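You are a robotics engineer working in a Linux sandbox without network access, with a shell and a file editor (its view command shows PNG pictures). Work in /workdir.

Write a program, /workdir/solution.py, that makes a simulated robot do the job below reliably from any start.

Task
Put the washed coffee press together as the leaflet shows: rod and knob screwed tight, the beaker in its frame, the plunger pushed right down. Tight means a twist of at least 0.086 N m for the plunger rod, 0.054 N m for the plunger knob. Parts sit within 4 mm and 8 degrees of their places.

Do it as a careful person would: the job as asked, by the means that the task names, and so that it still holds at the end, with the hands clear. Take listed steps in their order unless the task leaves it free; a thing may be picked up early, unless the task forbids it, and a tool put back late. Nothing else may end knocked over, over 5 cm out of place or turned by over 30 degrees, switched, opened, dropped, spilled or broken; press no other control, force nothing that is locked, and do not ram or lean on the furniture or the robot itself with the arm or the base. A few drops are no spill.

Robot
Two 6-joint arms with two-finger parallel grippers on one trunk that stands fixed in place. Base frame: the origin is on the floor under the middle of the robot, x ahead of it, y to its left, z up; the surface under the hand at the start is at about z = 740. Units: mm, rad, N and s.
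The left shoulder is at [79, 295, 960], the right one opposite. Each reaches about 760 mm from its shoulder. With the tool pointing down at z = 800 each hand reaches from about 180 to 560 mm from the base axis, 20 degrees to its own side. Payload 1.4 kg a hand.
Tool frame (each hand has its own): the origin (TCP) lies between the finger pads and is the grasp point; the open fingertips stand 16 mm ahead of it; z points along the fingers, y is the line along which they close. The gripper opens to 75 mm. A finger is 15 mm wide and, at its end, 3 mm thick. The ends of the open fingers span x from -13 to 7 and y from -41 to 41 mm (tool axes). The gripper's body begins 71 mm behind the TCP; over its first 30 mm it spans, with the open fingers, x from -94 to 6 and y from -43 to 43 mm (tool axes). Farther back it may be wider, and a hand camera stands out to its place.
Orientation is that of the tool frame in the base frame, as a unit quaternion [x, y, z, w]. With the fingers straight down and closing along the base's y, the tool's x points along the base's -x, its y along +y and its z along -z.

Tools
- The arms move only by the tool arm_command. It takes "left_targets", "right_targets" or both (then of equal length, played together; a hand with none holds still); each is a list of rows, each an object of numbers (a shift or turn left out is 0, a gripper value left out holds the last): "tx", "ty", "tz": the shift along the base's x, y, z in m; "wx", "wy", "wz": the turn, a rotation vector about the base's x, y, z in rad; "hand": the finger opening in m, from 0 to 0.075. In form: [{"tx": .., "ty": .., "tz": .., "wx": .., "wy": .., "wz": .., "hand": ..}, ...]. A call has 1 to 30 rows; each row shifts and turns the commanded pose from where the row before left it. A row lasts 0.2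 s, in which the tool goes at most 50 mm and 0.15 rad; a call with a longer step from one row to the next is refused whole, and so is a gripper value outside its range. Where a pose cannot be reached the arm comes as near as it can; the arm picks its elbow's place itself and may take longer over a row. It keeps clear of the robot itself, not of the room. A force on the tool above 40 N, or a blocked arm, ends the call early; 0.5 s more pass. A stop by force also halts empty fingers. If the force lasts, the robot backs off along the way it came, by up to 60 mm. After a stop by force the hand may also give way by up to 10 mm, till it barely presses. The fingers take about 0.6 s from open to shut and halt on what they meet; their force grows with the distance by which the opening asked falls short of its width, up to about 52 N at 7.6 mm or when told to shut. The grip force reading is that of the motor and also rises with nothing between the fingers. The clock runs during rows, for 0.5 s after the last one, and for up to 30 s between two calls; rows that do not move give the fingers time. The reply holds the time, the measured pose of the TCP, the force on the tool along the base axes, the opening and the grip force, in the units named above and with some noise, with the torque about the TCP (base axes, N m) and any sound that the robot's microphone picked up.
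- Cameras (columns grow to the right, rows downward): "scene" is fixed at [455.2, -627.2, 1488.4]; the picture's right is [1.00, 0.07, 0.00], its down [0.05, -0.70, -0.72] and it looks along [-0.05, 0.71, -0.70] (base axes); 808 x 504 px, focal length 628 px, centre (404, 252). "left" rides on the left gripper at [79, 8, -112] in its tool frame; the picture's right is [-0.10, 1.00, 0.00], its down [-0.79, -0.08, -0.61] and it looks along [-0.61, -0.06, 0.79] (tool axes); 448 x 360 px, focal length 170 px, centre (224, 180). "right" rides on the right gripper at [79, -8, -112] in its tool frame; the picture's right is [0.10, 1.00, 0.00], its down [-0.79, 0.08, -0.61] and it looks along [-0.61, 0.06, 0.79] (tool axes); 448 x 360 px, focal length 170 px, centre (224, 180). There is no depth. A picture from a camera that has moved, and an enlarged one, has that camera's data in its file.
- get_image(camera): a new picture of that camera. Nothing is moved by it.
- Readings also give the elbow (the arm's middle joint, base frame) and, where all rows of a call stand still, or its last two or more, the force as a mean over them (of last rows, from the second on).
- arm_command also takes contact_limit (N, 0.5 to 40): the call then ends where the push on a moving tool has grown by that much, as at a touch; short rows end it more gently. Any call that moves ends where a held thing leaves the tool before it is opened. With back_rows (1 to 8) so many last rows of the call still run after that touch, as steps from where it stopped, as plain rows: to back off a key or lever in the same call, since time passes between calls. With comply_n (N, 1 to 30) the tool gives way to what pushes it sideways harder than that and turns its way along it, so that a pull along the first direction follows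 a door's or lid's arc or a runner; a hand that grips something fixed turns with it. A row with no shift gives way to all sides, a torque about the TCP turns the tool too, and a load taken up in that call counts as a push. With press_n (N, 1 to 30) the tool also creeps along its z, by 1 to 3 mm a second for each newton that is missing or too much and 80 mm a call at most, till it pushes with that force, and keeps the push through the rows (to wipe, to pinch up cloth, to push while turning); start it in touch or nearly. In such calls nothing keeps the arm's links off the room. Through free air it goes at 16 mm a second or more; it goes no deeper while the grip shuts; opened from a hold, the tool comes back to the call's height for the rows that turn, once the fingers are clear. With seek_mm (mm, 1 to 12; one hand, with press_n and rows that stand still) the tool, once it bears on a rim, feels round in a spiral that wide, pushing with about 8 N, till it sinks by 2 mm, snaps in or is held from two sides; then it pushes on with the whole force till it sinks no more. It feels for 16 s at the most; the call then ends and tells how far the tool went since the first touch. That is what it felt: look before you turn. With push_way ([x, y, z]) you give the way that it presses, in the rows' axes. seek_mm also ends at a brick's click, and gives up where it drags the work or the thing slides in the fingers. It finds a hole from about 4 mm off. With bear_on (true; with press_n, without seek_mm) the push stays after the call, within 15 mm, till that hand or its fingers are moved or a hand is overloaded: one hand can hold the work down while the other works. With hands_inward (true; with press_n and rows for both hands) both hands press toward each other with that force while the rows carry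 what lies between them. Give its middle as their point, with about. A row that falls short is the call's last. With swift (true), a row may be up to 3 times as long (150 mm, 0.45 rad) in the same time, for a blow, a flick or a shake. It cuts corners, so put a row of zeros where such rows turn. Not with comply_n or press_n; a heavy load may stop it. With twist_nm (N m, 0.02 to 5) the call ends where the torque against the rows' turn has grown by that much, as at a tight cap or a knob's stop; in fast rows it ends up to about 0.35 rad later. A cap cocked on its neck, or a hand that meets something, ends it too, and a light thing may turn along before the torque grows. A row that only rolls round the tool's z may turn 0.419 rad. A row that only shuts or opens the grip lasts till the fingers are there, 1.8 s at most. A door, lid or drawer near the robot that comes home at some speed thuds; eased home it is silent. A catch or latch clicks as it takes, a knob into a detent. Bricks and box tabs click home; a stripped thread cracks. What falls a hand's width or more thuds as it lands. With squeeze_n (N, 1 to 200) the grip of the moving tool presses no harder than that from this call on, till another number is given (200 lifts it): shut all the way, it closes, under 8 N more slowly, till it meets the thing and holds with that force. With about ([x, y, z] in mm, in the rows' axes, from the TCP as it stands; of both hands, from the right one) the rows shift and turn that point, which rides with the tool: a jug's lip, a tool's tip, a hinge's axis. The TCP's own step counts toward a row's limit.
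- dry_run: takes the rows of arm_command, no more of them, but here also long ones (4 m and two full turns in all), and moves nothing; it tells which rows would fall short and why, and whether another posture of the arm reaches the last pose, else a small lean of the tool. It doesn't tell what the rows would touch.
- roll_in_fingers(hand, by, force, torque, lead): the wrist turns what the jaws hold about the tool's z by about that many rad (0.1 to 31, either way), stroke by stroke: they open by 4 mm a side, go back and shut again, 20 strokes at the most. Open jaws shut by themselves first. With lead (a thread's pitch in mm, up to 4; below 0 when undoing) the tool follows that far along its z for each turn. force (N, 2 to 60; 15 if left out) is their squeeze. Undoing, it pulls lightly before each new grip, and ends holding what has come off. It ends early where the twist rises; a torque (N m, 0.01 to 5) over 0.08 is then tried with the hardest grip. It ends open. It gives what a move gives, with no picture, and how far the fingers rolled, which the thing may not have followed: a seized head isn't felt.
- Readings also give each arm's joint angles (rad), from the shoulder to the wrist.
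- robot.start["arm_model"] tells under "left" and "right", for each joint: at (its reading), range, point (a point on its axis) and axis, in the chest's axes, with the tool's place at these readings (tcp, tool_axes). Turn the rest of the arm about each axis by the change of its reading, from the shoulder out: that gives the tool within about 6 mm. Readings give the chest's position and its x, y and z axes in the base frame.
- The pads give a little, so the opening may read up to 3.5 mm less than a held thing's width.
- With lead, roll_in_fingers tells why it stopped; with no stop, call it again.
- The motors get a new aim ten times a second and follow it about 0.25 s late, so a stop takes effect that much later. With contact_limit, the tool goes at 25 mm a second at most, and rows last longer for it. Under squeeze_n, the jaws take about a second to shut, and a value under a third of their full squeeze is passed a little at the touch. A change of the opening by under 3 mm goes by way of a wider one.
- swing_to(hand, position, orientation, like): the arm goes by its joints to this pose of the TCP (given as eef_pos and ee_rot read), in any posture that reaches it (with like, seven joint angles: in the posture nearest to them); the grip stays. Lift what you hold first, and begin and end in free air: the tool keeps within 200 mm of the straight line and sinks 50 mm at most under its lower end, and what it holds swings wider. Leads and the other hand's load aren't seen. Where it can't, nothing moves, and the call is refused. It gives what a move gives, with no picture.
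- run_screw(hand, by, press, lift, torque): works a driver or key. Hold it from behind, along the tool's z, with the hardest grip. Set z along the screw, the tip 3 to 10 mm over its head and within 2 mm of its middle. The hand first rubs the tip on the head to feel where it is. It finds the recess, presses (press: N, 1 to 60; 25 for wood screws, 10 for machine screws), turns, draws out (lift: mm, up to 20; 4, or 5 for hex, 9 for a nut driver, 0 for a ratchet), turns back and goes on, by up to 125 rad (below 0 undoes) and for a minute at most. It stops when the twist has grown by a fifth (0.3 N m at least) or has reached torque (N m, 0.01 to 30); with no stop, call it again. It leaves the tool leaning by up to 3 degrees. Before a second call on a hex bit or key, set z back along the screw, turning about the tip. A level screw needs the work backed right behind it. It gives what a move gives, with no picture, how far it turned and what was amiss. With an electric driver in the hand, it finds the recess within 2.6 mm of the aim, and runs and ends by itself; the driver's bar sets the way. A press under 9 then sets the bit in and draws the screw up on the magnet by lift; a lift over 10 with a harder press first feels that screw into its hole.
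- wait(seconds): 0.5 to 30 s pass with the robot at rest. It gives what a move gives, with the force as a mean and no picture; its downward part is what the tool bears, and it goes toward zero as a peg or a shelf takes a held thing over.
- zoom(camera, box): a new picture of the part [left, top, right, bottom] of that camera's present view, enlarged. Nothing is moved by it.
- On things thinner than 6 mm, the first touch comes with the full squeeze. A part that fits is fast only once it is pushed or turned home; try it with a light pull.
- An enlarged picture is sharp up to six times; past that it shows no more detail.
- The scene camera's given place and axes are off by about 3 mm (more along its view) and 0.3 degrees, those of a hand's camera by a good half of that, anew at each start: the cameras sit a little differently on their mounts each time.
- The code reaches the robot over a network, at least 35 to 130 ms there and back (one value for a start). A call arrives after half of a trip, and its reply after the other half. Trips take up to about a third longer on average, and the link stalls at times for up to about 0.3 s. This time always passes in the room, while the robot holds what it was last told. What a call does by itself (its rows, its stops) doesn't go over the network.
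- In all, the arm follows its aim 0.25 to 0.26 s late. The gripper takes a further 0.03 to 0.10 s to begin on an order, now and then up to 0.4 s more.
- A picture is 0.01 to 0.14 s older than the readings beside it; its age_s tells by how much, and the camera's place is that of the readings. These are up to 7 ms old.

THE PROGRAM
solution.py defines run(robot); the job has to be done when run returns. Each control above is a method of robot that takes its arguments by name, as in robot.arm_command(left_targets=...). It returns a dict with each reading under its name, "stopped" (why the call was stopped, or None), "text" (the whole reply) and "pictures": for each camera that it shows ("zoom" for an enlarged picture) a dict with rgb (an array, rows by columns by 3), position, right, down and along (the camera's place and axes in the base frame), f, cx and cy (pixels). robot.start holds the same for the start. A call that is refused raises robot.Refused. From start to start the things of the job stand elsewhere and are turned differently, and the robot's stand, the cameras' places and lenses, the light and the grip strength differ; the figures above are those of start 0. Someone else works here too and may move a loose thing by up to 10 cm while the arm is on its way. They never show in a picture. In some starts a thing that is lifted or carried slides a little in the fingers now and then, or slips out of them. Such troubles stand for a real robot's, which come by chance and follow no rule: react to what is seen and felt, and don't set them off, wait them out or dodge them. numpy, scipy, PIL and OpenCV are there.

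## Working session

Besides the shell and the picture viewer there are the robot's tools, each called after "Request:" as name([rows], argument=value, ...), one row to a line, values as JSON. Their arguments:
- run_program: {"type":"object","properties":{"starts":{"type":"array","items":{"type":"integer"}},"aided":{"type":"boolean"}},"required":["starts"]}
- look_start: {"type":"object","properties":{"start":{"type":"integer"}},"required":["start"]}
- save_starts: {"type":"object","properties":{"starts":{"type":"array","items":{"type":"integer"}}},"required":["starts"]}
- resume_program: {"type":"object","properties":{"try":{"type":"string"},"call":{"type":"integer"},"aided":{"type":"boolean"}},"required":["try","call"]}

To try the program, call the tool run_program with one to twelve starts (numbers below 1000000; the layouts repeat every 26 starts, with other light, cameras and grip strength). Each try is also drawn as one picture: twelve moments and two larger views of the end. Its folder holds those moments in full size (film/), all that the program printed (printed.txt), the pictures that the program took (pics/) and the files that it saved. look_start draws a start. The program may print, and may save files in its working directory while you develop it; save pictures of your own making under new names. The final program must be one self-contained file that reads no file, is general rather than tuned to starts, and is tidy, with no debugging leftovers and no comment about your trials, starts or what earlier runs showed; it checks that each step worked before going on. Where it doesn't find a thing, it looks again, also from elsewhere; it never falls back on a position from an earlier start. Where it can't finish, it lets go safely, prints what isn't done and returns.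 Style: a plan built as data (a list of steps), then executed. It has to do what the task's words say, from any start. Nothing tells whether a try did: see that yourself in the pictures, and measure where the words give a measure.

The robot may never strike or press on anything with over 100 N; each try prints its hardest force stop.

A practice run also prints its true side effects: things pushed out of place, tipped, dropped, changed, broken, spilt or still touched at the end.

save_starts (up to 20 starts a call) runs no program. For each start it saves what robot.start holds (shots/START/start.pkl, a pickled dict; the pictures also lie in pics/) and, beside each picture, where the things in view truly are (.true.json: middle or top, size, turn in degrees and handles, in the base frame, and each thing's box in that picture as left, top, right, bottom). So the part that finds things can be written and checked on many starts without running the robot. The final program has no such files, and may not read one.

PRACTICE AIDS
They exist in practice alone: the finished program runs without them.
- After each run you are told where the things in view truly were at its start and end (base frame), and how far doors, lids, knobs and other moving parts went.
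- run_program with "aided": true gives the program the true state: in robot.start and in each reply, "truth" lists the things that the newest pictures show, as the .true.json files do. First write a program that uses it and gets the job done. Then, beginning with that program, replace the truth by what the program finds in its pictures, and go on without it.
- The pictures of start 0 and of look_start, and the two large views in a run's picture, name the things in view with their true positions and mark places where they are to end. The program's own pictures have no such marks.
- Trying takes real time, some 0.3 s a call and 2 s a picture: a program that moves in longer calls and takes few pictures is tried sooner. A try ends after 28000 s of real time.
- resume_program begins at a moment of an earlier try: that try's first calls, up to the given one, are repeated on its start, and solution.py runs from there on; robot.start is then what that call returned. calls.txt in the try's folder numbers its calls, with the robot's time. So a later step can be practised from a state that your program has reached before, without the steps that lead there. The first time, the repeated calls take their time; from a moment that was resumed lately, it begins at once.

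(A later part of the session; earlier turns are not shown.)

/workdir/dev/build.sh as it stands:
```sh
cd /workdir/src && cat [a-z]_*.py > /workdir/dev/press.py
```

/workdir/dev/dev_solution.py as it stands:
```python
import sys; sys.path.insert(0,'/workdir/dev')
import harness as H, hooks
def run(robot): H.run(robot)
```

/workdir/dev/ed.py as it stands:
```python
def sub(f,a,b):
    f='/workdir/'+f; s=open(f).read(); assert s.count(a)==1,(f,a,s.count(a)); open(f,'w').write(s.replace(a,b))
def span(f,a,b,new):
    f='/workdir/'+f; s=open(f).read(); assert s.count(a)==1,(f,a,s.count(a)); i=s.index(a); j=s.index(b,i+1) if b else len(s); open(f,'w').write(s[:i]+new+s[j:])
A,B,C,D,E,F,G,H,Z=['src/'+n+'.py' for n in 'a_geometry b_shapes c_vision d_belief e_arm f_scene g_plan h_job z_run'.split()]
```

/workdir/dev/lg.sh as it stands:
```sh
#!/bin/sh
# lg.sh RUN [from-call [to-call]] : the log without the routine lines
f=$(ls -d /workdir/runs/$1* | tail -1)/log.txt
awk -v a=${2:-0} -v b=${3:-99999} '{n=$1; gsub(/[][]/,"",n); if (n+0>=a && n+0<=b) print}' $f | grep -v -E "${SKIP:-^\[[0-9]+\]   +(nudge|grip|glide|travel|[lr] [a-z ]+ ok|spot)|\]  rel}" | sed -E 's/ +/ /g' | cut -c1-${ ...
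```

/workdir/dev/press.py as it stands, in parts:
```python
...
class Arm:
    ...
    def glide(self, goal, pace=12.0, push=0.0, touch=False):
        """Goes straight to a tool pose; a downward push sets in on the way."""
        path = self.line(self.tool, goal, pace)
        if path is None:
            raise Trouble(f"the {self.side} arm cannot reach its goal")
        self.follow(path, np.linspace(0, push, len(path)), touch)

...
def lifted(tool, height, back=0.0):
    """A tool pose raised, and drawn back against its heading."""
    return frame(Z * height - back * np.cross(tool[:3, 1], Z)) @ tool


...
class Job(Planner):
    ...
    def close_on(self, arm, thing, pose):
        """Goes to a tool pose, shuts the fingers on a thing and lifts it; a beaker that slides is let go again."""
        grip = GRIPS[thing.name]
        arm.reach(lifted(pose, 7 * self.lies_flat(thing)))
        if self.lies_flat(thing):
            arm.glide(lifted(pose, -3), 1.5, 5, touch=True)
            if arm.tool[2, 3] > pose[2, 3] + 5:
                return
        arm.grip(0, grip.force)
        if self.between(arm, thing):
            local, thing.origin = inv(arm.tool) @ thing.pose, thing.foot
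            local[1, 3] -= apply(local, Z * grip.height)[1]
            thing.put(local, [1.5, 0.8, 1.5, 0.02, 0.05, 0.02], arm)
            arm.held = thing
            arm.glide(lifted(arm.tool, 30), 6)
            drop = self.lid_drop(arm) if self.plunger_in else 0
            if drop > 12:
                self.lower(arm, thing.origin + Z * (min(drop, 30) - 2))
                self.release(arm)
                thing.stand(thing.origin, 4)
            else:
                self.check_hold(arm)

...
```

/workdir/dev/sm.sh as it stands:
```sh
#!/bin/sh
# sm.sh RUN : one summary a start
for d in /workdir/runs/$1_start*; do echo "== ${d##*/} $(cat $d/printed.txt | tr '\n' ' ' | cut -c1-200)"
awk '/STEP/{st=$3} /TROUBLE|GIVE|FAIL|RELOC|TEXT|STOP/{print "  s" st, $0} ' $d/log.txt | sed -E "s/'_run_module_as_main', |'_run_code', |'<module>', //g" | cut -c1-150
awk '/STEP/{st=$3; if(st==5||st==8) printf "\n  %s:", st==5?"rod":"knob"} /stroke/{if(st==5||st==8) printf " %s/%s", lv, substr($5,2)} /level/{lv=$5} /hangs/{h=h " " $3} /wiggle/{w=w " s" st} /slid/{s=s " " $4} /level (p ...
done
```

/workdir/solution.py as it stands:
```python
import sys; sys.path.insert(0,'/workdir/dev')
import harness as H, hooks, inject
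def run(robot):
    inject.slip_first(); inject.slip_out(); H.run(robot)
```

Request:
run_program(starts=[50,39,44,47])

```text
start 50: the program ran to its end; ended at 1158 s after 748 calls; force stops 0; side effects: none; picture: runs/053_start50/film.png
truly, at the start (base frame, mm): cross plate middle [602.0, 92.0, 749.0], turned -77.0 degrees; mesh disc middle [288.0, 135.0, 759.0], turned -44.0 degrees; spring plate middle [354.0, 203.0, 760.0], turned -44.0 degrees; press lid middle [484.0, -197.0, 759.0], turned 171.0 degrees; glass beaker middle [592.0, -112.0, 799.0], turned 62.0 degrees; press frame middle [427.0, 37.0, 793.0], turned -15.0 degrees; plunger rod middle [410.0, 260.0, 822.0], turned -134.0 degrees; plunger knob middle [346.0, -23.0, 752.0], turned 127.0 degrees; drying board middle [344.0, 192.0, 749.0], turned -44.0 degrees; pizza box lid flap middle [182.0, 292.0, 741.0], turned to 0.0 degrees (shut 90.0, open 0.0); pizza box lid middle [101.0, 372.0, 741.0], turned to 0.0 degrees (shut 90.0, open 0.0); pizza box left lid wing middle [181.0, 447.0, 741.0], turned to 0.0 degrees (shut 90.0, open 0.0); leaflet middle [632.0, 301.0, 873.0], turned -41.0 degrees
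truly, at the end (base frame, mm): cross plate middle [404.0, 40.0, 758.0], turned -167.0 degrees; mesh disc middle [403.0, 40.0, 752.0], turned -80.0 degrees; spring plate middle [404.0, 41.0, 754.0], turned -110.0 degrees; press lid middle [404.0, 40.0, 871.0], turned 61.0 degrees; glass beaker middle [403.0, 40.0, 805.0], turned 67.0 degrees; press frame middle [425.0, 37.0, 793.0], turned -7.0 degrees; plunger rod middle [404.0, 40.0, 830.0], turned 82.0 degrees; plunger knob middle [404.0, 40.0, 909.0], turned -21.0 degrees; pizza box lid flap middle [182.0, 292.0, 741.0], turned to 0.0 degrees (shut 90.0, open 0.0); drying board middle [344.0, 192.0, 749.0], turned -44.0 degrees; pizza box left lid wing middle [181.0, 447.0, 741.0], turned to 0.0 degrees (shut 90.0, open 0.0); pizza box lid middle [101.0, 372.0, 741.0], turned to 0.0 degrees (shut 90.0, open 0.0); pizza box left back ear middle [101.0, 539.0, 741.0], turned to 0.0 degrees (shut 90.0, open 0.0); leaflet middle [632.0, 301.0, 873.0], turned -41.0 degrees
truly, parts that move: pizza box lid flap turns from 90 (shut) to 0 (open) degrees: 0 at the start, 0 to 0 on the way, 0 at the end; pizza box lid turns from 90 (shut) to 0 (open) degrees: 0 at the start, 0 to 0 on the way, 0 at the end; pizza box left lid wing turns from 90 (shut) to 0 (open) degrees: 0 at the start, 0 to 0 on the way, 0 at the end; pizza box left back ear turns from 90 (shut) to 0 (open) degrees: 0 at the start, 0 to 0 on the way, 0 at the end

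start 39: the program ran to its end; ended at 1046 s after 629 calls; force stops 0; side effects: none; picture: runs/053_start39/film.png
truly, at the start (base frame, mm): cross plate middle [434.0, -78.0, 749.0], turned -26.0 degrees; mesh disc middle [435.0, 85.0, 759.0], turned -65.0 degrees; spring plate middle [521.0, 125.0, 760.0], turned -65.0 degrees; press lid middle [327.0, -82.0, 759.0], turned -127.0 degrees; glass beaker middle [401.0, -281.0, 799.0], turned 7.0 degrees; press frame middle [568.0, -168.0, 793.0], turned 56.0 degrees; plunger rod middle [594.0, 158.0, 822.0], turned -155.0 degrees; plunger knob middle [420.0, -197.0, 752.0], turned -16.0 degrees; drying board middle [508.0, 119.0, 749.0], turned -65.0 degrees; tea towel middle [437.0, -507.0, 757.0]; pizza box lid flap middle [485.0, 278.0, 741.0], turned to 0.0 degrees (shut 90.0, open 0.0); pizza box right lid wing middle [376.0, 388.0, 741.0], turned to 0.0 degrees (shut 90.0, open 0.0); pizza box lid middle [485.0, 391.0, 741.0], turned to 0.0 degrees (shut 90.0, open 0.0)
truly, at the end (base frame, mm): cross plate middle [552.0, -188.0, 758.0], turned 16.0 degrees; mesh disc middle [552.0, -187.0, 752.0], turned -112.0 degrees; spring plate middle [551.0, -187.0, 754.0], turned -132.0 degrees; press lid middle [552.0, -188.0, 871.0], turned -132.0 degrees; glass beaker middle [552.0, -188.0, 805.0], turned 72.0 degrees; press frame middle [567.0, -171.0, 793.0], turned 50.0 degrees; plunger rod middle [552.0, -188.0, 830.0], turned -174.0 degrees; plunger knob middle [552.0, -188.0, 909.0], turned -13.0 degrees; pizza box right lid wing middle [376.0, 388.0, 741.0], turned to 0.0 degrees (shut 90.0, open 0.0); pizza box lid flap middle [485.0, 278.0, 741.0], turned to 0.0 degrees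 (shut 90.0, open 0.0); pizza box lid middle [485.0, 391.0, 741.0], turned to 0.0 degrees (shut 90.0, open 0.0); pizza box right back ear middle [367.0, 510.0, 741.0], turned to 0.0 degrees (shut 90.0, open 0.0); tea towel middle [437.0, -507.0, 757.0]; drying board middle [508.0, 119.0, 749.0], turned -65.0 degrees; pizza box back wall middle [485.0, 509.0, 741.0], turned to -0.0 degrees (shut 90.0, open 0.0); pizza box left lid wing middle [594.0, 388.0, 741.0], turned to 0.0 degrees (shut 90.0, open 0.0)
truly, parts that move: pizza box lid flap turns from 90 (shut) to 0 (open) degrees: 0 at the start, 0 to 0 on the way, 0 at the end; pizza box right lid wing turns from 90 (shut) to 0 (open) degrees: 0 at the start, 0 to 0 on the way, 0 at the end; pizza box lid turns from 90 (shut) to 0 (open) degrees: 0 at the start, 0 to 0 on the way, 0 at the end; pizza box right back ear turns from 90 (shut) to 0 (open) degrees: 0 at the start, 0 to 0 on the way, 0 at the end; pizza box back wall turns from 90 (shut) to 0 (open) degrees: -0 at the start, -0 to -0 on the way, -0 at the end; pizza box left lid wing turns from 90 (shut) to 0 (open) degrees: 0 at the start, 0 to 0 on the way, 0 at the end; pizza box right side turns from 90 (shut) to 0 (open) degrees: 0 at the start, 0 to 0 on the way, 0 at the end; pizza box left back ear turns from 90 (shut) to 0 (open) degrees: 0 at the start, 0 to 0 on the way, 0 at the end

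start 44: the program ran to its end; ended at 1637 s after 941 calls; force stops 0; side effects: none; picture: runs/053_start44/film.png
truly, at the start (base frame, mm): cross plate middle [398.0, -83.0, 749.0], turned -110.0 degrees; mesh disc middle [464.0, 131.0, 759.0], turned -105.0 degrees; spring plate middle [556.0, 107.0, 760.0], turned -105.0 degrees; press lid middle [412.0, -193.0, 759.0], turned 44.0 degrees; glass beaker middle [536.0, -265.0, 799.0], turned 66.0 degrees; press frame middle [589.0, -115.0, 793.0], turned 131.0 degrees; plunger rod middle [633.0, 87.0, 822.0], turned 165.0 degrees; plunger knob middle [447.0, -280.0, 752.0], turned -93.0 degrees; tea towel middle [486.0, -507.0, 757.0]; drying board middle [541.0, 111.0, 749.0], turned -105.0 degrees; pizza box lid flap middle [535.0, 277.0, 741.0], turned to 0.0 degrees (shut 90.0, open 0.0); pizza box right lid wing middle [426.0, 387.0, 741.0], turned to 0.0 degrees (shut 90.0, open 0.0); pizza box lid middle [535.0, 391.0, 741.0], turned to 0.0 degrees (shut 90.0, open 0.0)
truly, at the end (base frame, mm): cross plate middle [536.0, -266.0, 752.0], turned -159.0 degrees; mesh disc middle [536.0, -266.0, 746.0], turned -178.0 degrees; spring plate middle [536.0, -265.0, 748.0], turned -180.0 degrees; press lid middle [537.0, -266.0, 865.0], turned 20.0 degrees; glass beaker middle [536.0, -266.0, 799.0], turned 66.0 degrees; press frame middle [589.0, -115.0, 793.0], turned 131.0 degrees; plunger rod middle [536.0, -266.0, 824.0], turned 81.0 degrees; plunger knob middle [536.0, -266.0, 903.0], turned -112.0 degrees; pizza box right lid wing middle [426.0, 387.0, 741.0], turned to 0.0 degrees (shut 90.0, open 0.0); pizza box right back ear middle [417.0, 510.0, 741.0], turned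 to 0.0 degrees (shut 90.0, open 0.0); pizza box lid flap middle [535.0, 277.0, 741.0], turned to 0.0 degrees (shut 90.0, open 0.0); pizza box lid middle [535.0, 391.0, 741.0], turned to 0.0 degrees (shut 90.0, open 0.0); tea towel middle [486.0, -507.0, 757.0]; drying board middle [541.0, 111.0, 749.0], turned -105.0 degrees; pizza box back wall middle [535.0, 509.0, 741.0], turned to -0.0 degrees (shut 90.0, open 0.0)
truly, parts that move: pizza box lid flap turns from 90 (shut) to 0 (open) degrees: 0 at the start, 0 to 0 on the way, 0 at the end; pizza box right lid wing turns from 90 (shut) to 0 (open) degrees: 0 at the start, 0 to 0 on the way, 0 at the end; pizza box lid turns from 90 (shut) to 0 (open) degrees: 0 at the start, 0 to 0 on the way, 0 at the end; pizza box right back ear turns from 90 (shut) to 0 (open) degrees: 0 at the start, 0 to 0 on the way, 0 at the end; pizza box back wall turns from 90 (shut) to 0 (open) degrees: -0 at the start, -0 to -0 on the way, -0 at the end; pizza box left lid wing turns from 90 (shut) to 0 (open) degrees: 0 at the start, 0 to 0 on the way, 0 at the end; pizza box left back ear turns from 90 (shut) to 0 (open) degrees: 0 at the start, 0 to 0 on the way, 0 at the end
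[940] step 11 the plunger is not where it was

start 47: the program ran to its end; ended at 965 s after 632 calls; force stops 0; side effects: none; picture: runs/053_start47/film.png
truly, at the start (base frame, mm): cross plate middle [342.0, 54.0, 749.0], turned -158.0 degrees; mesh disc middle [325.0, 233.0, 759.0], turned -112.0 degrees; spring plate middle [413.0, 198.0, 760.0], turned -112.0 degrees; press lid middle [335.0, -55.0, 759.0], turned -28.0 degrees; glass beaker middle [478.0, -90.0, 799.0], turned -162.0 degrees; press frame middle [501.0, 38.0, 793.0], turned -89.0 degrees; plunger rod middle [488.0, 168.0, 822.0], turned 158.0 degrees; plunger knob middle [334.0, -153.0, 752.0], turned 175.0 degrees; drying board middle [399.0, 203.0, 749.0], turned -112.0 degrees; pizza box lid flap middle [435.0, 428.0, 741.0], turned to 0.0 degrees (shut 90.0, open 0.0); tea towel middle [387.0, -357.0, 757.0]; pizza box right lid wing middle [326.0, 538.0, 741.0], turned to 0.0 degrees (shut 90.0, open 0.0); pizza box lid middle [435.0, 541.0, 741.0], turned to 0.0 degrees (shut 90.0, open 0.0)
truly, at the end (base frame, mm): cross plate middle [501.0, 63.0, 758.0], turned -2.0 degrees; mesh disc middle [501.0, 63.0, 752.0], turned 8.0 degrees; spring plate middle [501.0, 63.0, 754.0], turned 10.0 degrees; press lid middle [501.0, 63.0, 871.0], turned -47.0 degrees; glass beaker middle [500.0, 63.0, 805.0], turned -170.0 degrees; press frame middle [502.0, 41.0, 793.0], turned -85.0 degrees; plunger rod middle [501.0, 63.0, 830.0], turned -94.0 degrees; plunger knob middle [501.0, 63.0, 909.0], turned 150.0 degrees; tea towel middle [387.0, -357.0, 757.0]; drying board middle [399.0, 204.0, 749.0], turned -112.0 degrees; pizza box lid flap middle [435.0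, 428.0, 741.0], turned to 0.0 degrees (shut 90.0, open 0.0); pizza box right lid wing middle [326.0, 538.0, 741.0], turned to 0.0 degrees (shut 90.0, open 0.0); pizza box lid middle [435.0, 541.0, 741.0], turned to 0.0 degrees (shut 90.0, open 0.0); yellow napkin middle [627.0, -361.0, 755.0]
truly, parts that move: pizza box lid flap turns from 90 (shut) to 0 (open) degrees: 0 at the start, 0 to 0 on the way, 0 at the end; pizza box right lid wing turns from 90 (shut) to 0 (open) degrees: 0 at the start, 0 to 0 on the way, 0 at the end; pizza box lid turns from 90 (shut) to 0 (open) degrees: 0 at the start, 0 to 0 on the way, 0 at the end; pizza box left lid wing turns from 90 (shut) to 0 (open) degrees: 0 at the start, 0 to 0 on the way, 0 at the end; pizza box right back ear turns from 90 (shut) to 0 (open) degrees: 0 at the start, 0 to 0 on the way, 0 at the end
```

```bash
cd /workdir; dev/sm.sh 053 | grep -v -E '^  (rod|knob):' | cut -c1-170; for s in 50 39 44 47; do echo == $s; grep -E 'INJECT|LID DROP|LOSE|SET DOWN|opening now' runs/053_start$s/log.txt | tr '\n' ';' | cut -c1-600; echo; done
```

```text
== 053_start39 
  s6 [258] RELOCATE lid
  s11 [502] TROUBLE the beaker is out of the hand ['seat_beaker', 'stack', 'insert', 'present', 'check_hold']
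  hangs True True | wiggle | slid slide 46.8 1.8 1.6 4.7 | levels 2.9 3.2 12.7 1.6 1.1 5.2
== 053_start44 [940] step 11 the plunger is not where it was 
  s1 [74] RELOCATE cross plate
  s11 [539] TROUBLE something is in the way of the right arm ['stack', 'insert', 'present', 'pick', 'close_on', 'glide', 'follow']
  s11 [547] TROUBLE no way to bring the hanging plunger to its place ['recover', 'get_clear', 'lose_beaker', 'put_back', 'set_down', 'carry']
  s11 [553] TROUBLE no way to bring the hanging plunger to its place ['put_back', 'set_down', 'carry']
  s11 [555] TROUBLE the plunger is out of the hand ['seat_beaker', 'sink_plunger', 'insert', 'present', 'check_hold']
  s11 [579] TROUBLE the plunger does not stand where it was put ['put_back', 'set_down']
  s11 [583] RELOCATE plunger
  s11 [584] TROUBLE the plunger is not where it was ['seat_beaker', 'sink_plunger', 'insert', 'present', 'pick', 'relocate']
  s11 [674] RELOCATE plunger
  s11 [675] TROUBLE the plunger is not where it was ['seat_beaker', 'sink_plunger', 'insert', 'present', 'pick', 'relocate']
  s11 [764] RELOCATE plunger
  s11 [765] TROUBLE the plunger is not where it was ['seat_beaker', 'sink_plunger', 'insert', 'present', 'pick', 'relocate']
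  s11 [854] RELOCATE plunger
  s11 [855] TROUBLE the plunger is not where it was ['seat_beaker', 'sink_plunger', 'insert', 'present', 'pick', 'relocate']
  s11 [940] GIVE UP the plunger is not where it was
  hangs True True | wiggle | slid slide 48.7 0.5 | levels 2.6 3.4 16.3 13.0 1.5
== 053_start47 
  s11 [518] TROUBLE the beaker is out of the hand ['seat_beaker', 'stack', 'insert', 'present', 'check_hold']
  hangs True True | wiggle | slid slide 48.7 -1.0 -1.8 9.1 | levels 2.3 3.3 11.1 1.3 1.0 8.1 4.5
== 053_start50 
  s1 [36] RELOCATE cross plate
  s11 [567] TROUBLE the beaker is out of the hand ['seat_beaker', 'stack', 'insert', 'present', 'check_hold']
  hangs True True | wiggle s11 s11 s11 | slid slide 50.1 -2.4 -2.1 8.6 | levels 3.4 3.2 17.5 13.1 1.0 0.0 5.4
== 50
[46] SET DOWN cross plate [282.  20. 740.];[539] INJECT slipfirst;[542] opening now 69.1;[543] LID DROP 34 69.1;[562] LID DROP 0 65.3;[562] INJECT slipout;[565] opening now 68.3;[575] LOSE BEAKER 68.3;[575] SET DOWN hanging plunger [434. -60. 740.];[714] LID DROP 0 65.5;

== 39
[29] SET DOWN cross plate [362.   4. 740.];[475] INJECT slipfirst;[478] opening now 68.5;[479] LID DROP 34 68.5;[497] LID DROP 0 65.5;[497] INJECT slipout;[500] opening now 67.9;[510] LOSE BEAKER 67.9;[510] SET DOWN hanging plunger [ 450. -196.  740.];[591] LID DROP 0 65.5;

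== 44
[85] SET DOWN cross plate [410.   4. 740.];[536] INJECT slipfirst;[547] LOSE BEAKER 67.8;[547] SET DOWN hanging plunger [ 538. -172.  740.];[552] SET DOWN hanging plunger [ 538. -180.  740.];[570] SET DOWN plunger [ 538. -172.  740.];

== 47
[489] INJECT slipfirst;[492] opening now 65.4;[493] LID DROP 14 65.4;[513] LID DROP 0 64.9;[513] INJECT slipout;[516] opening now 68.7;[524] LOSE BEAKER 68.7;[524] SET DOWN hanging plunger [442. -20. 740.];[593] LID DROP 0 64.8;
```

```bash
cd /workdir; SKIP='nudge|spot' W=190 dev/lg.sh 053_start44 520 586
```

```text
[520] glide r miss [ 2.4 -0.6 3. -0. -0.3 -0.1]
[520] slid to 0.5 7.2
[522] grip r 44.6 -> 44.8
[523] glide r miss [-1.5 0.7 -0.2 -0. 0.6 0.1]
[524] l beaker ok q0.51 n183 s1.9 sd3.3 [ 4.1 -1.1 0. ]
[524] l plunge ok q0.58 n111 s1.3 sd2.3 [-0.2 0.5 -1. ]
[525] r beaker ok q0.50 n193 s1.7 sd2.0 [-0.5 0.1 0. ]
[525] r plunge ok q0.60 n96 s1.8 sd0.8 [ 0.2 0.2 -0.5]
[525] level plunger True 1.5 [ 546.5 -261.4]
[525] STEP 11 stand the beaker in its frame t 882.0 14:00:18
[525] grasp beaker right tilt 1.18 [ 4.5 34.2 134.7 -56.5 -0. 0. ]
[528] travel r [ 483.4 -266.4 817.5] miss [-0.8 0.6 2.1 0.8 -0.2 -0.3]
[529] grip r 75.0 -> 74.8
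[530] r beaker ok q0.49 n264 s1.9 sd2.0 [ 0.4 0. -0. ]
[531] glide r miss [ 0.1 0.3 -1.6 0.3 0.2 -0.2]
[532] r beaker ok q0.50 n205 s0.9 sd1.3 [-0.1 0.1 0. ]
[533] glide r miss [-0.3 -0.6 1.1 0.3 0.3 -0. ]
[536] grip r 0 -> 64.9
[536] INJECT slipfirst
[537] grip r 67.5 -> 67.9
[539] TROUBLE something is in the way of the right arm ['stack', 'insert', 'present', 'pick', 'close_on', 'glide', 'follow']
[539] RECOVER
[541] grip l 42.6 -> 42.5
[543] glide r miss [ -6.3 -1.3 -17.7 -0.3 3.3 -0.1]
[544] glide r miss [ -6.2 -0.3 -17.6 -0.3 3.3 0. ]
[545] glide r miss [ -5.4 -0.6 -19. -0.3 3.4 -0. ]
[546] r beaker NO q0.17 n136 s-1.0 sd2.1 
[547] r beaker NO q0.17 n134 s-1.0 sd2.1 
[547] LOSE BEAKER 67.8
[547] SET DOWN hanging plunger [ 538. -172. 740.]
[547] TROUBLE no way to bring the hanging plunger to its place ['recover', 'get_clear', 'lose_beaker', 'put_back', 'set_down', 'carry']
[550] travel l [ 310. 140. 1010.] miss [-0.8 -1. 1.6 -0.1 0.2 -0.6]
[551] l frame ok q0.55 n39 s0.7 sd5.7 [-0.4 -0.1 -0. ]
[551] l beaker ok q0.64 n61 s1.4 sd30.9 [ 6.5 -6.2 -1.3]
[552] l frame NO - sd1.3 
[552] l beaker NO - sd2.3 
[552] SET DOWN hanging plunger [ 538. -180. 740.]
[553] TROUBLE no way to bring the hanging plunger to its place ['_run_module_as_main', '_run_code', '<module>', 'put_back', 'set_down', 'carry']
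[555] travel r [ 542.6 -262.7 1007.6] miss [ -1.1 1. -10.4 0.4 2.1 0.2]
[555] TROUBLE the plunger is out of the hand ['_run_code', '<module>', 'seat_beaker', 'sink_plunger', 'insert', 'present', 'check_hold']
[555] RECOVER
[557] grip l 60.5 -> 60.4
[559] glide r miss [ -2.1 0.5 -11.5 -0.2 2.1 0. ]
[560] glide r miss [ -1.8 0.1 -12.6 -0.2 2.2 0. ]
[561] glide r miss [ -0.4 -0.4 -11.1 -0.2 2. -0. ]
[564] travel l [ 310. 140. 1010.] miss [-0.2 -0.6 2.1 -0.1 -0. -0.3]
[565] l frame NO q0.36 n23 s-1.0 sd6.1 
[565] l beaker ok q0.60 n59 s1.2 sd6.6 [ 0.3 -1.5 -1. ]
[566] l frame NO - sd5.8 
[566] l beaker NO - sd1.9 
[568] travel l [ 340. 200. 1010.] miss [ 0.3 -0.9 0.8 -0.2 0.1 -0. ]
[569] l frame ok q0.62 n236 s0.6 sd6.0 [ 0.7 1.6 -0. ]
[569] l beaker ok q0.48 n323 s2.1 sd3.9 [-4.6 5.3 2.5]
[570] l frame NO - sd0.3 
[570] l beaker NO - sd0.5 
[570] SET DOWN plunger [ 538. -172. 740.]
[573] travel r [ 529.1 -173. 893. ] miss [ 0.4 -0. -1.2 0.2 0.2 0.1]
[574] r plunge NO q0.15 n262 s-1.0 sd9.5 
[575] glide r miss [ 0. -0.3 -3.6 -0. 0.7 -0.1]
[577] grip r 44.6 -> 45.1
[578] glide r miss [ 2.1 1. 5.2 0.3 -1. 0. ]
[579] r plunge NO q0.18 n173 s-1.0 sd4.9 
[579] TROUBLE the plunger does not stand where it was put ['_run_module_as_main', '_run_code', '<module>', 'put_back', 'set_down']
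[579] grasp plunger right tilt 0.70 [15. 25.4 97.3 17.1 -0. -0. ]
[581] travel r [ 536.3 -172.5 959.3] miss [ 5.1 3.2 7.5 0.8 -1.8 -0.4]
[582] grip r 52 -> 51.9
[583] r plunge NO q0.18 n288 s-1.0 sd5.0 
[583] RELOCATE plunger
[584] r plunge NO q0.21 n296 s-1.0 sd7.0 
[584] TROUBLE the plunger is not where it was ['seat_beaker', 'sink_plunger', 'insert', 'present', 'pick', 'relocate']
[584] RECOVER
[586] grip l 75.0 -> 75.2
```

```bash
cd /workdir; cd dev; python3 - <<'E'
from ed import *
sub(H,'''            arm.glide(lifted(arm.tool, 30), 6)
            drop''','''            arm.glide(lifted(arm.tool, 30), 6, touch=True)
            drop''')
E
sh build.sh; cd ..; ls runs | sed 's/_start.*//' | uniq -c | tr '\n' ' ' | tr -s ' '; echo; grep -E 'left the tool|out of the hand' runs/0[345]*/log.txt | grep TROUBLE | grep -v 053_ | sed -E 's/runs\///; s/\/log.txt//; s/the commanded.*//; s/\[.(_run|stack|seat|put|<mod|start|make|sink|ins).*//' | cut -c1-130 | awk -F: '{c[$1]++; if(c[$1]<=2) print}'
```

```text
 1 002 1 003 1 004 1 005 1 006 1 007 1 008 6 009 1 010 3 011 2 012 1 013 1 014 1 015 1 016 1 017 1 018 1 019 1 020 1 021 1 022 1 023 3 024 3 025 1 026 1 027 1 028 1 029 4 030 5 031 8 032 8 033 8 034 8 035 1 036 1 037 2 038 4 040 4 041 4 042 2 043 12 044 12 045 8 046 10 047 12 048 8 049 12 050 1 051 1 052 4 053 
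035_start61:[114] TROUBLE the left arm stopped in row 10 (left hand): the held thing left the tool; 
042_start109:[816] TROUBLE the beaker is out of the hand ['<lambda>', 'dip', 'align', 'watch', 'check_hold']
043_start116:[560] TROUBLE the beaker is out of the hand 
050_start24:[623] TROUBLE the beaker is out of the hand 
050_start24:[638] TROUBLE the left arm stopped in row 15 (right hand): the held thing left the tool; 
```

```bash
cd /workdir; cp dev/dev_solution.py solution.py
```

```text
(no output)
```

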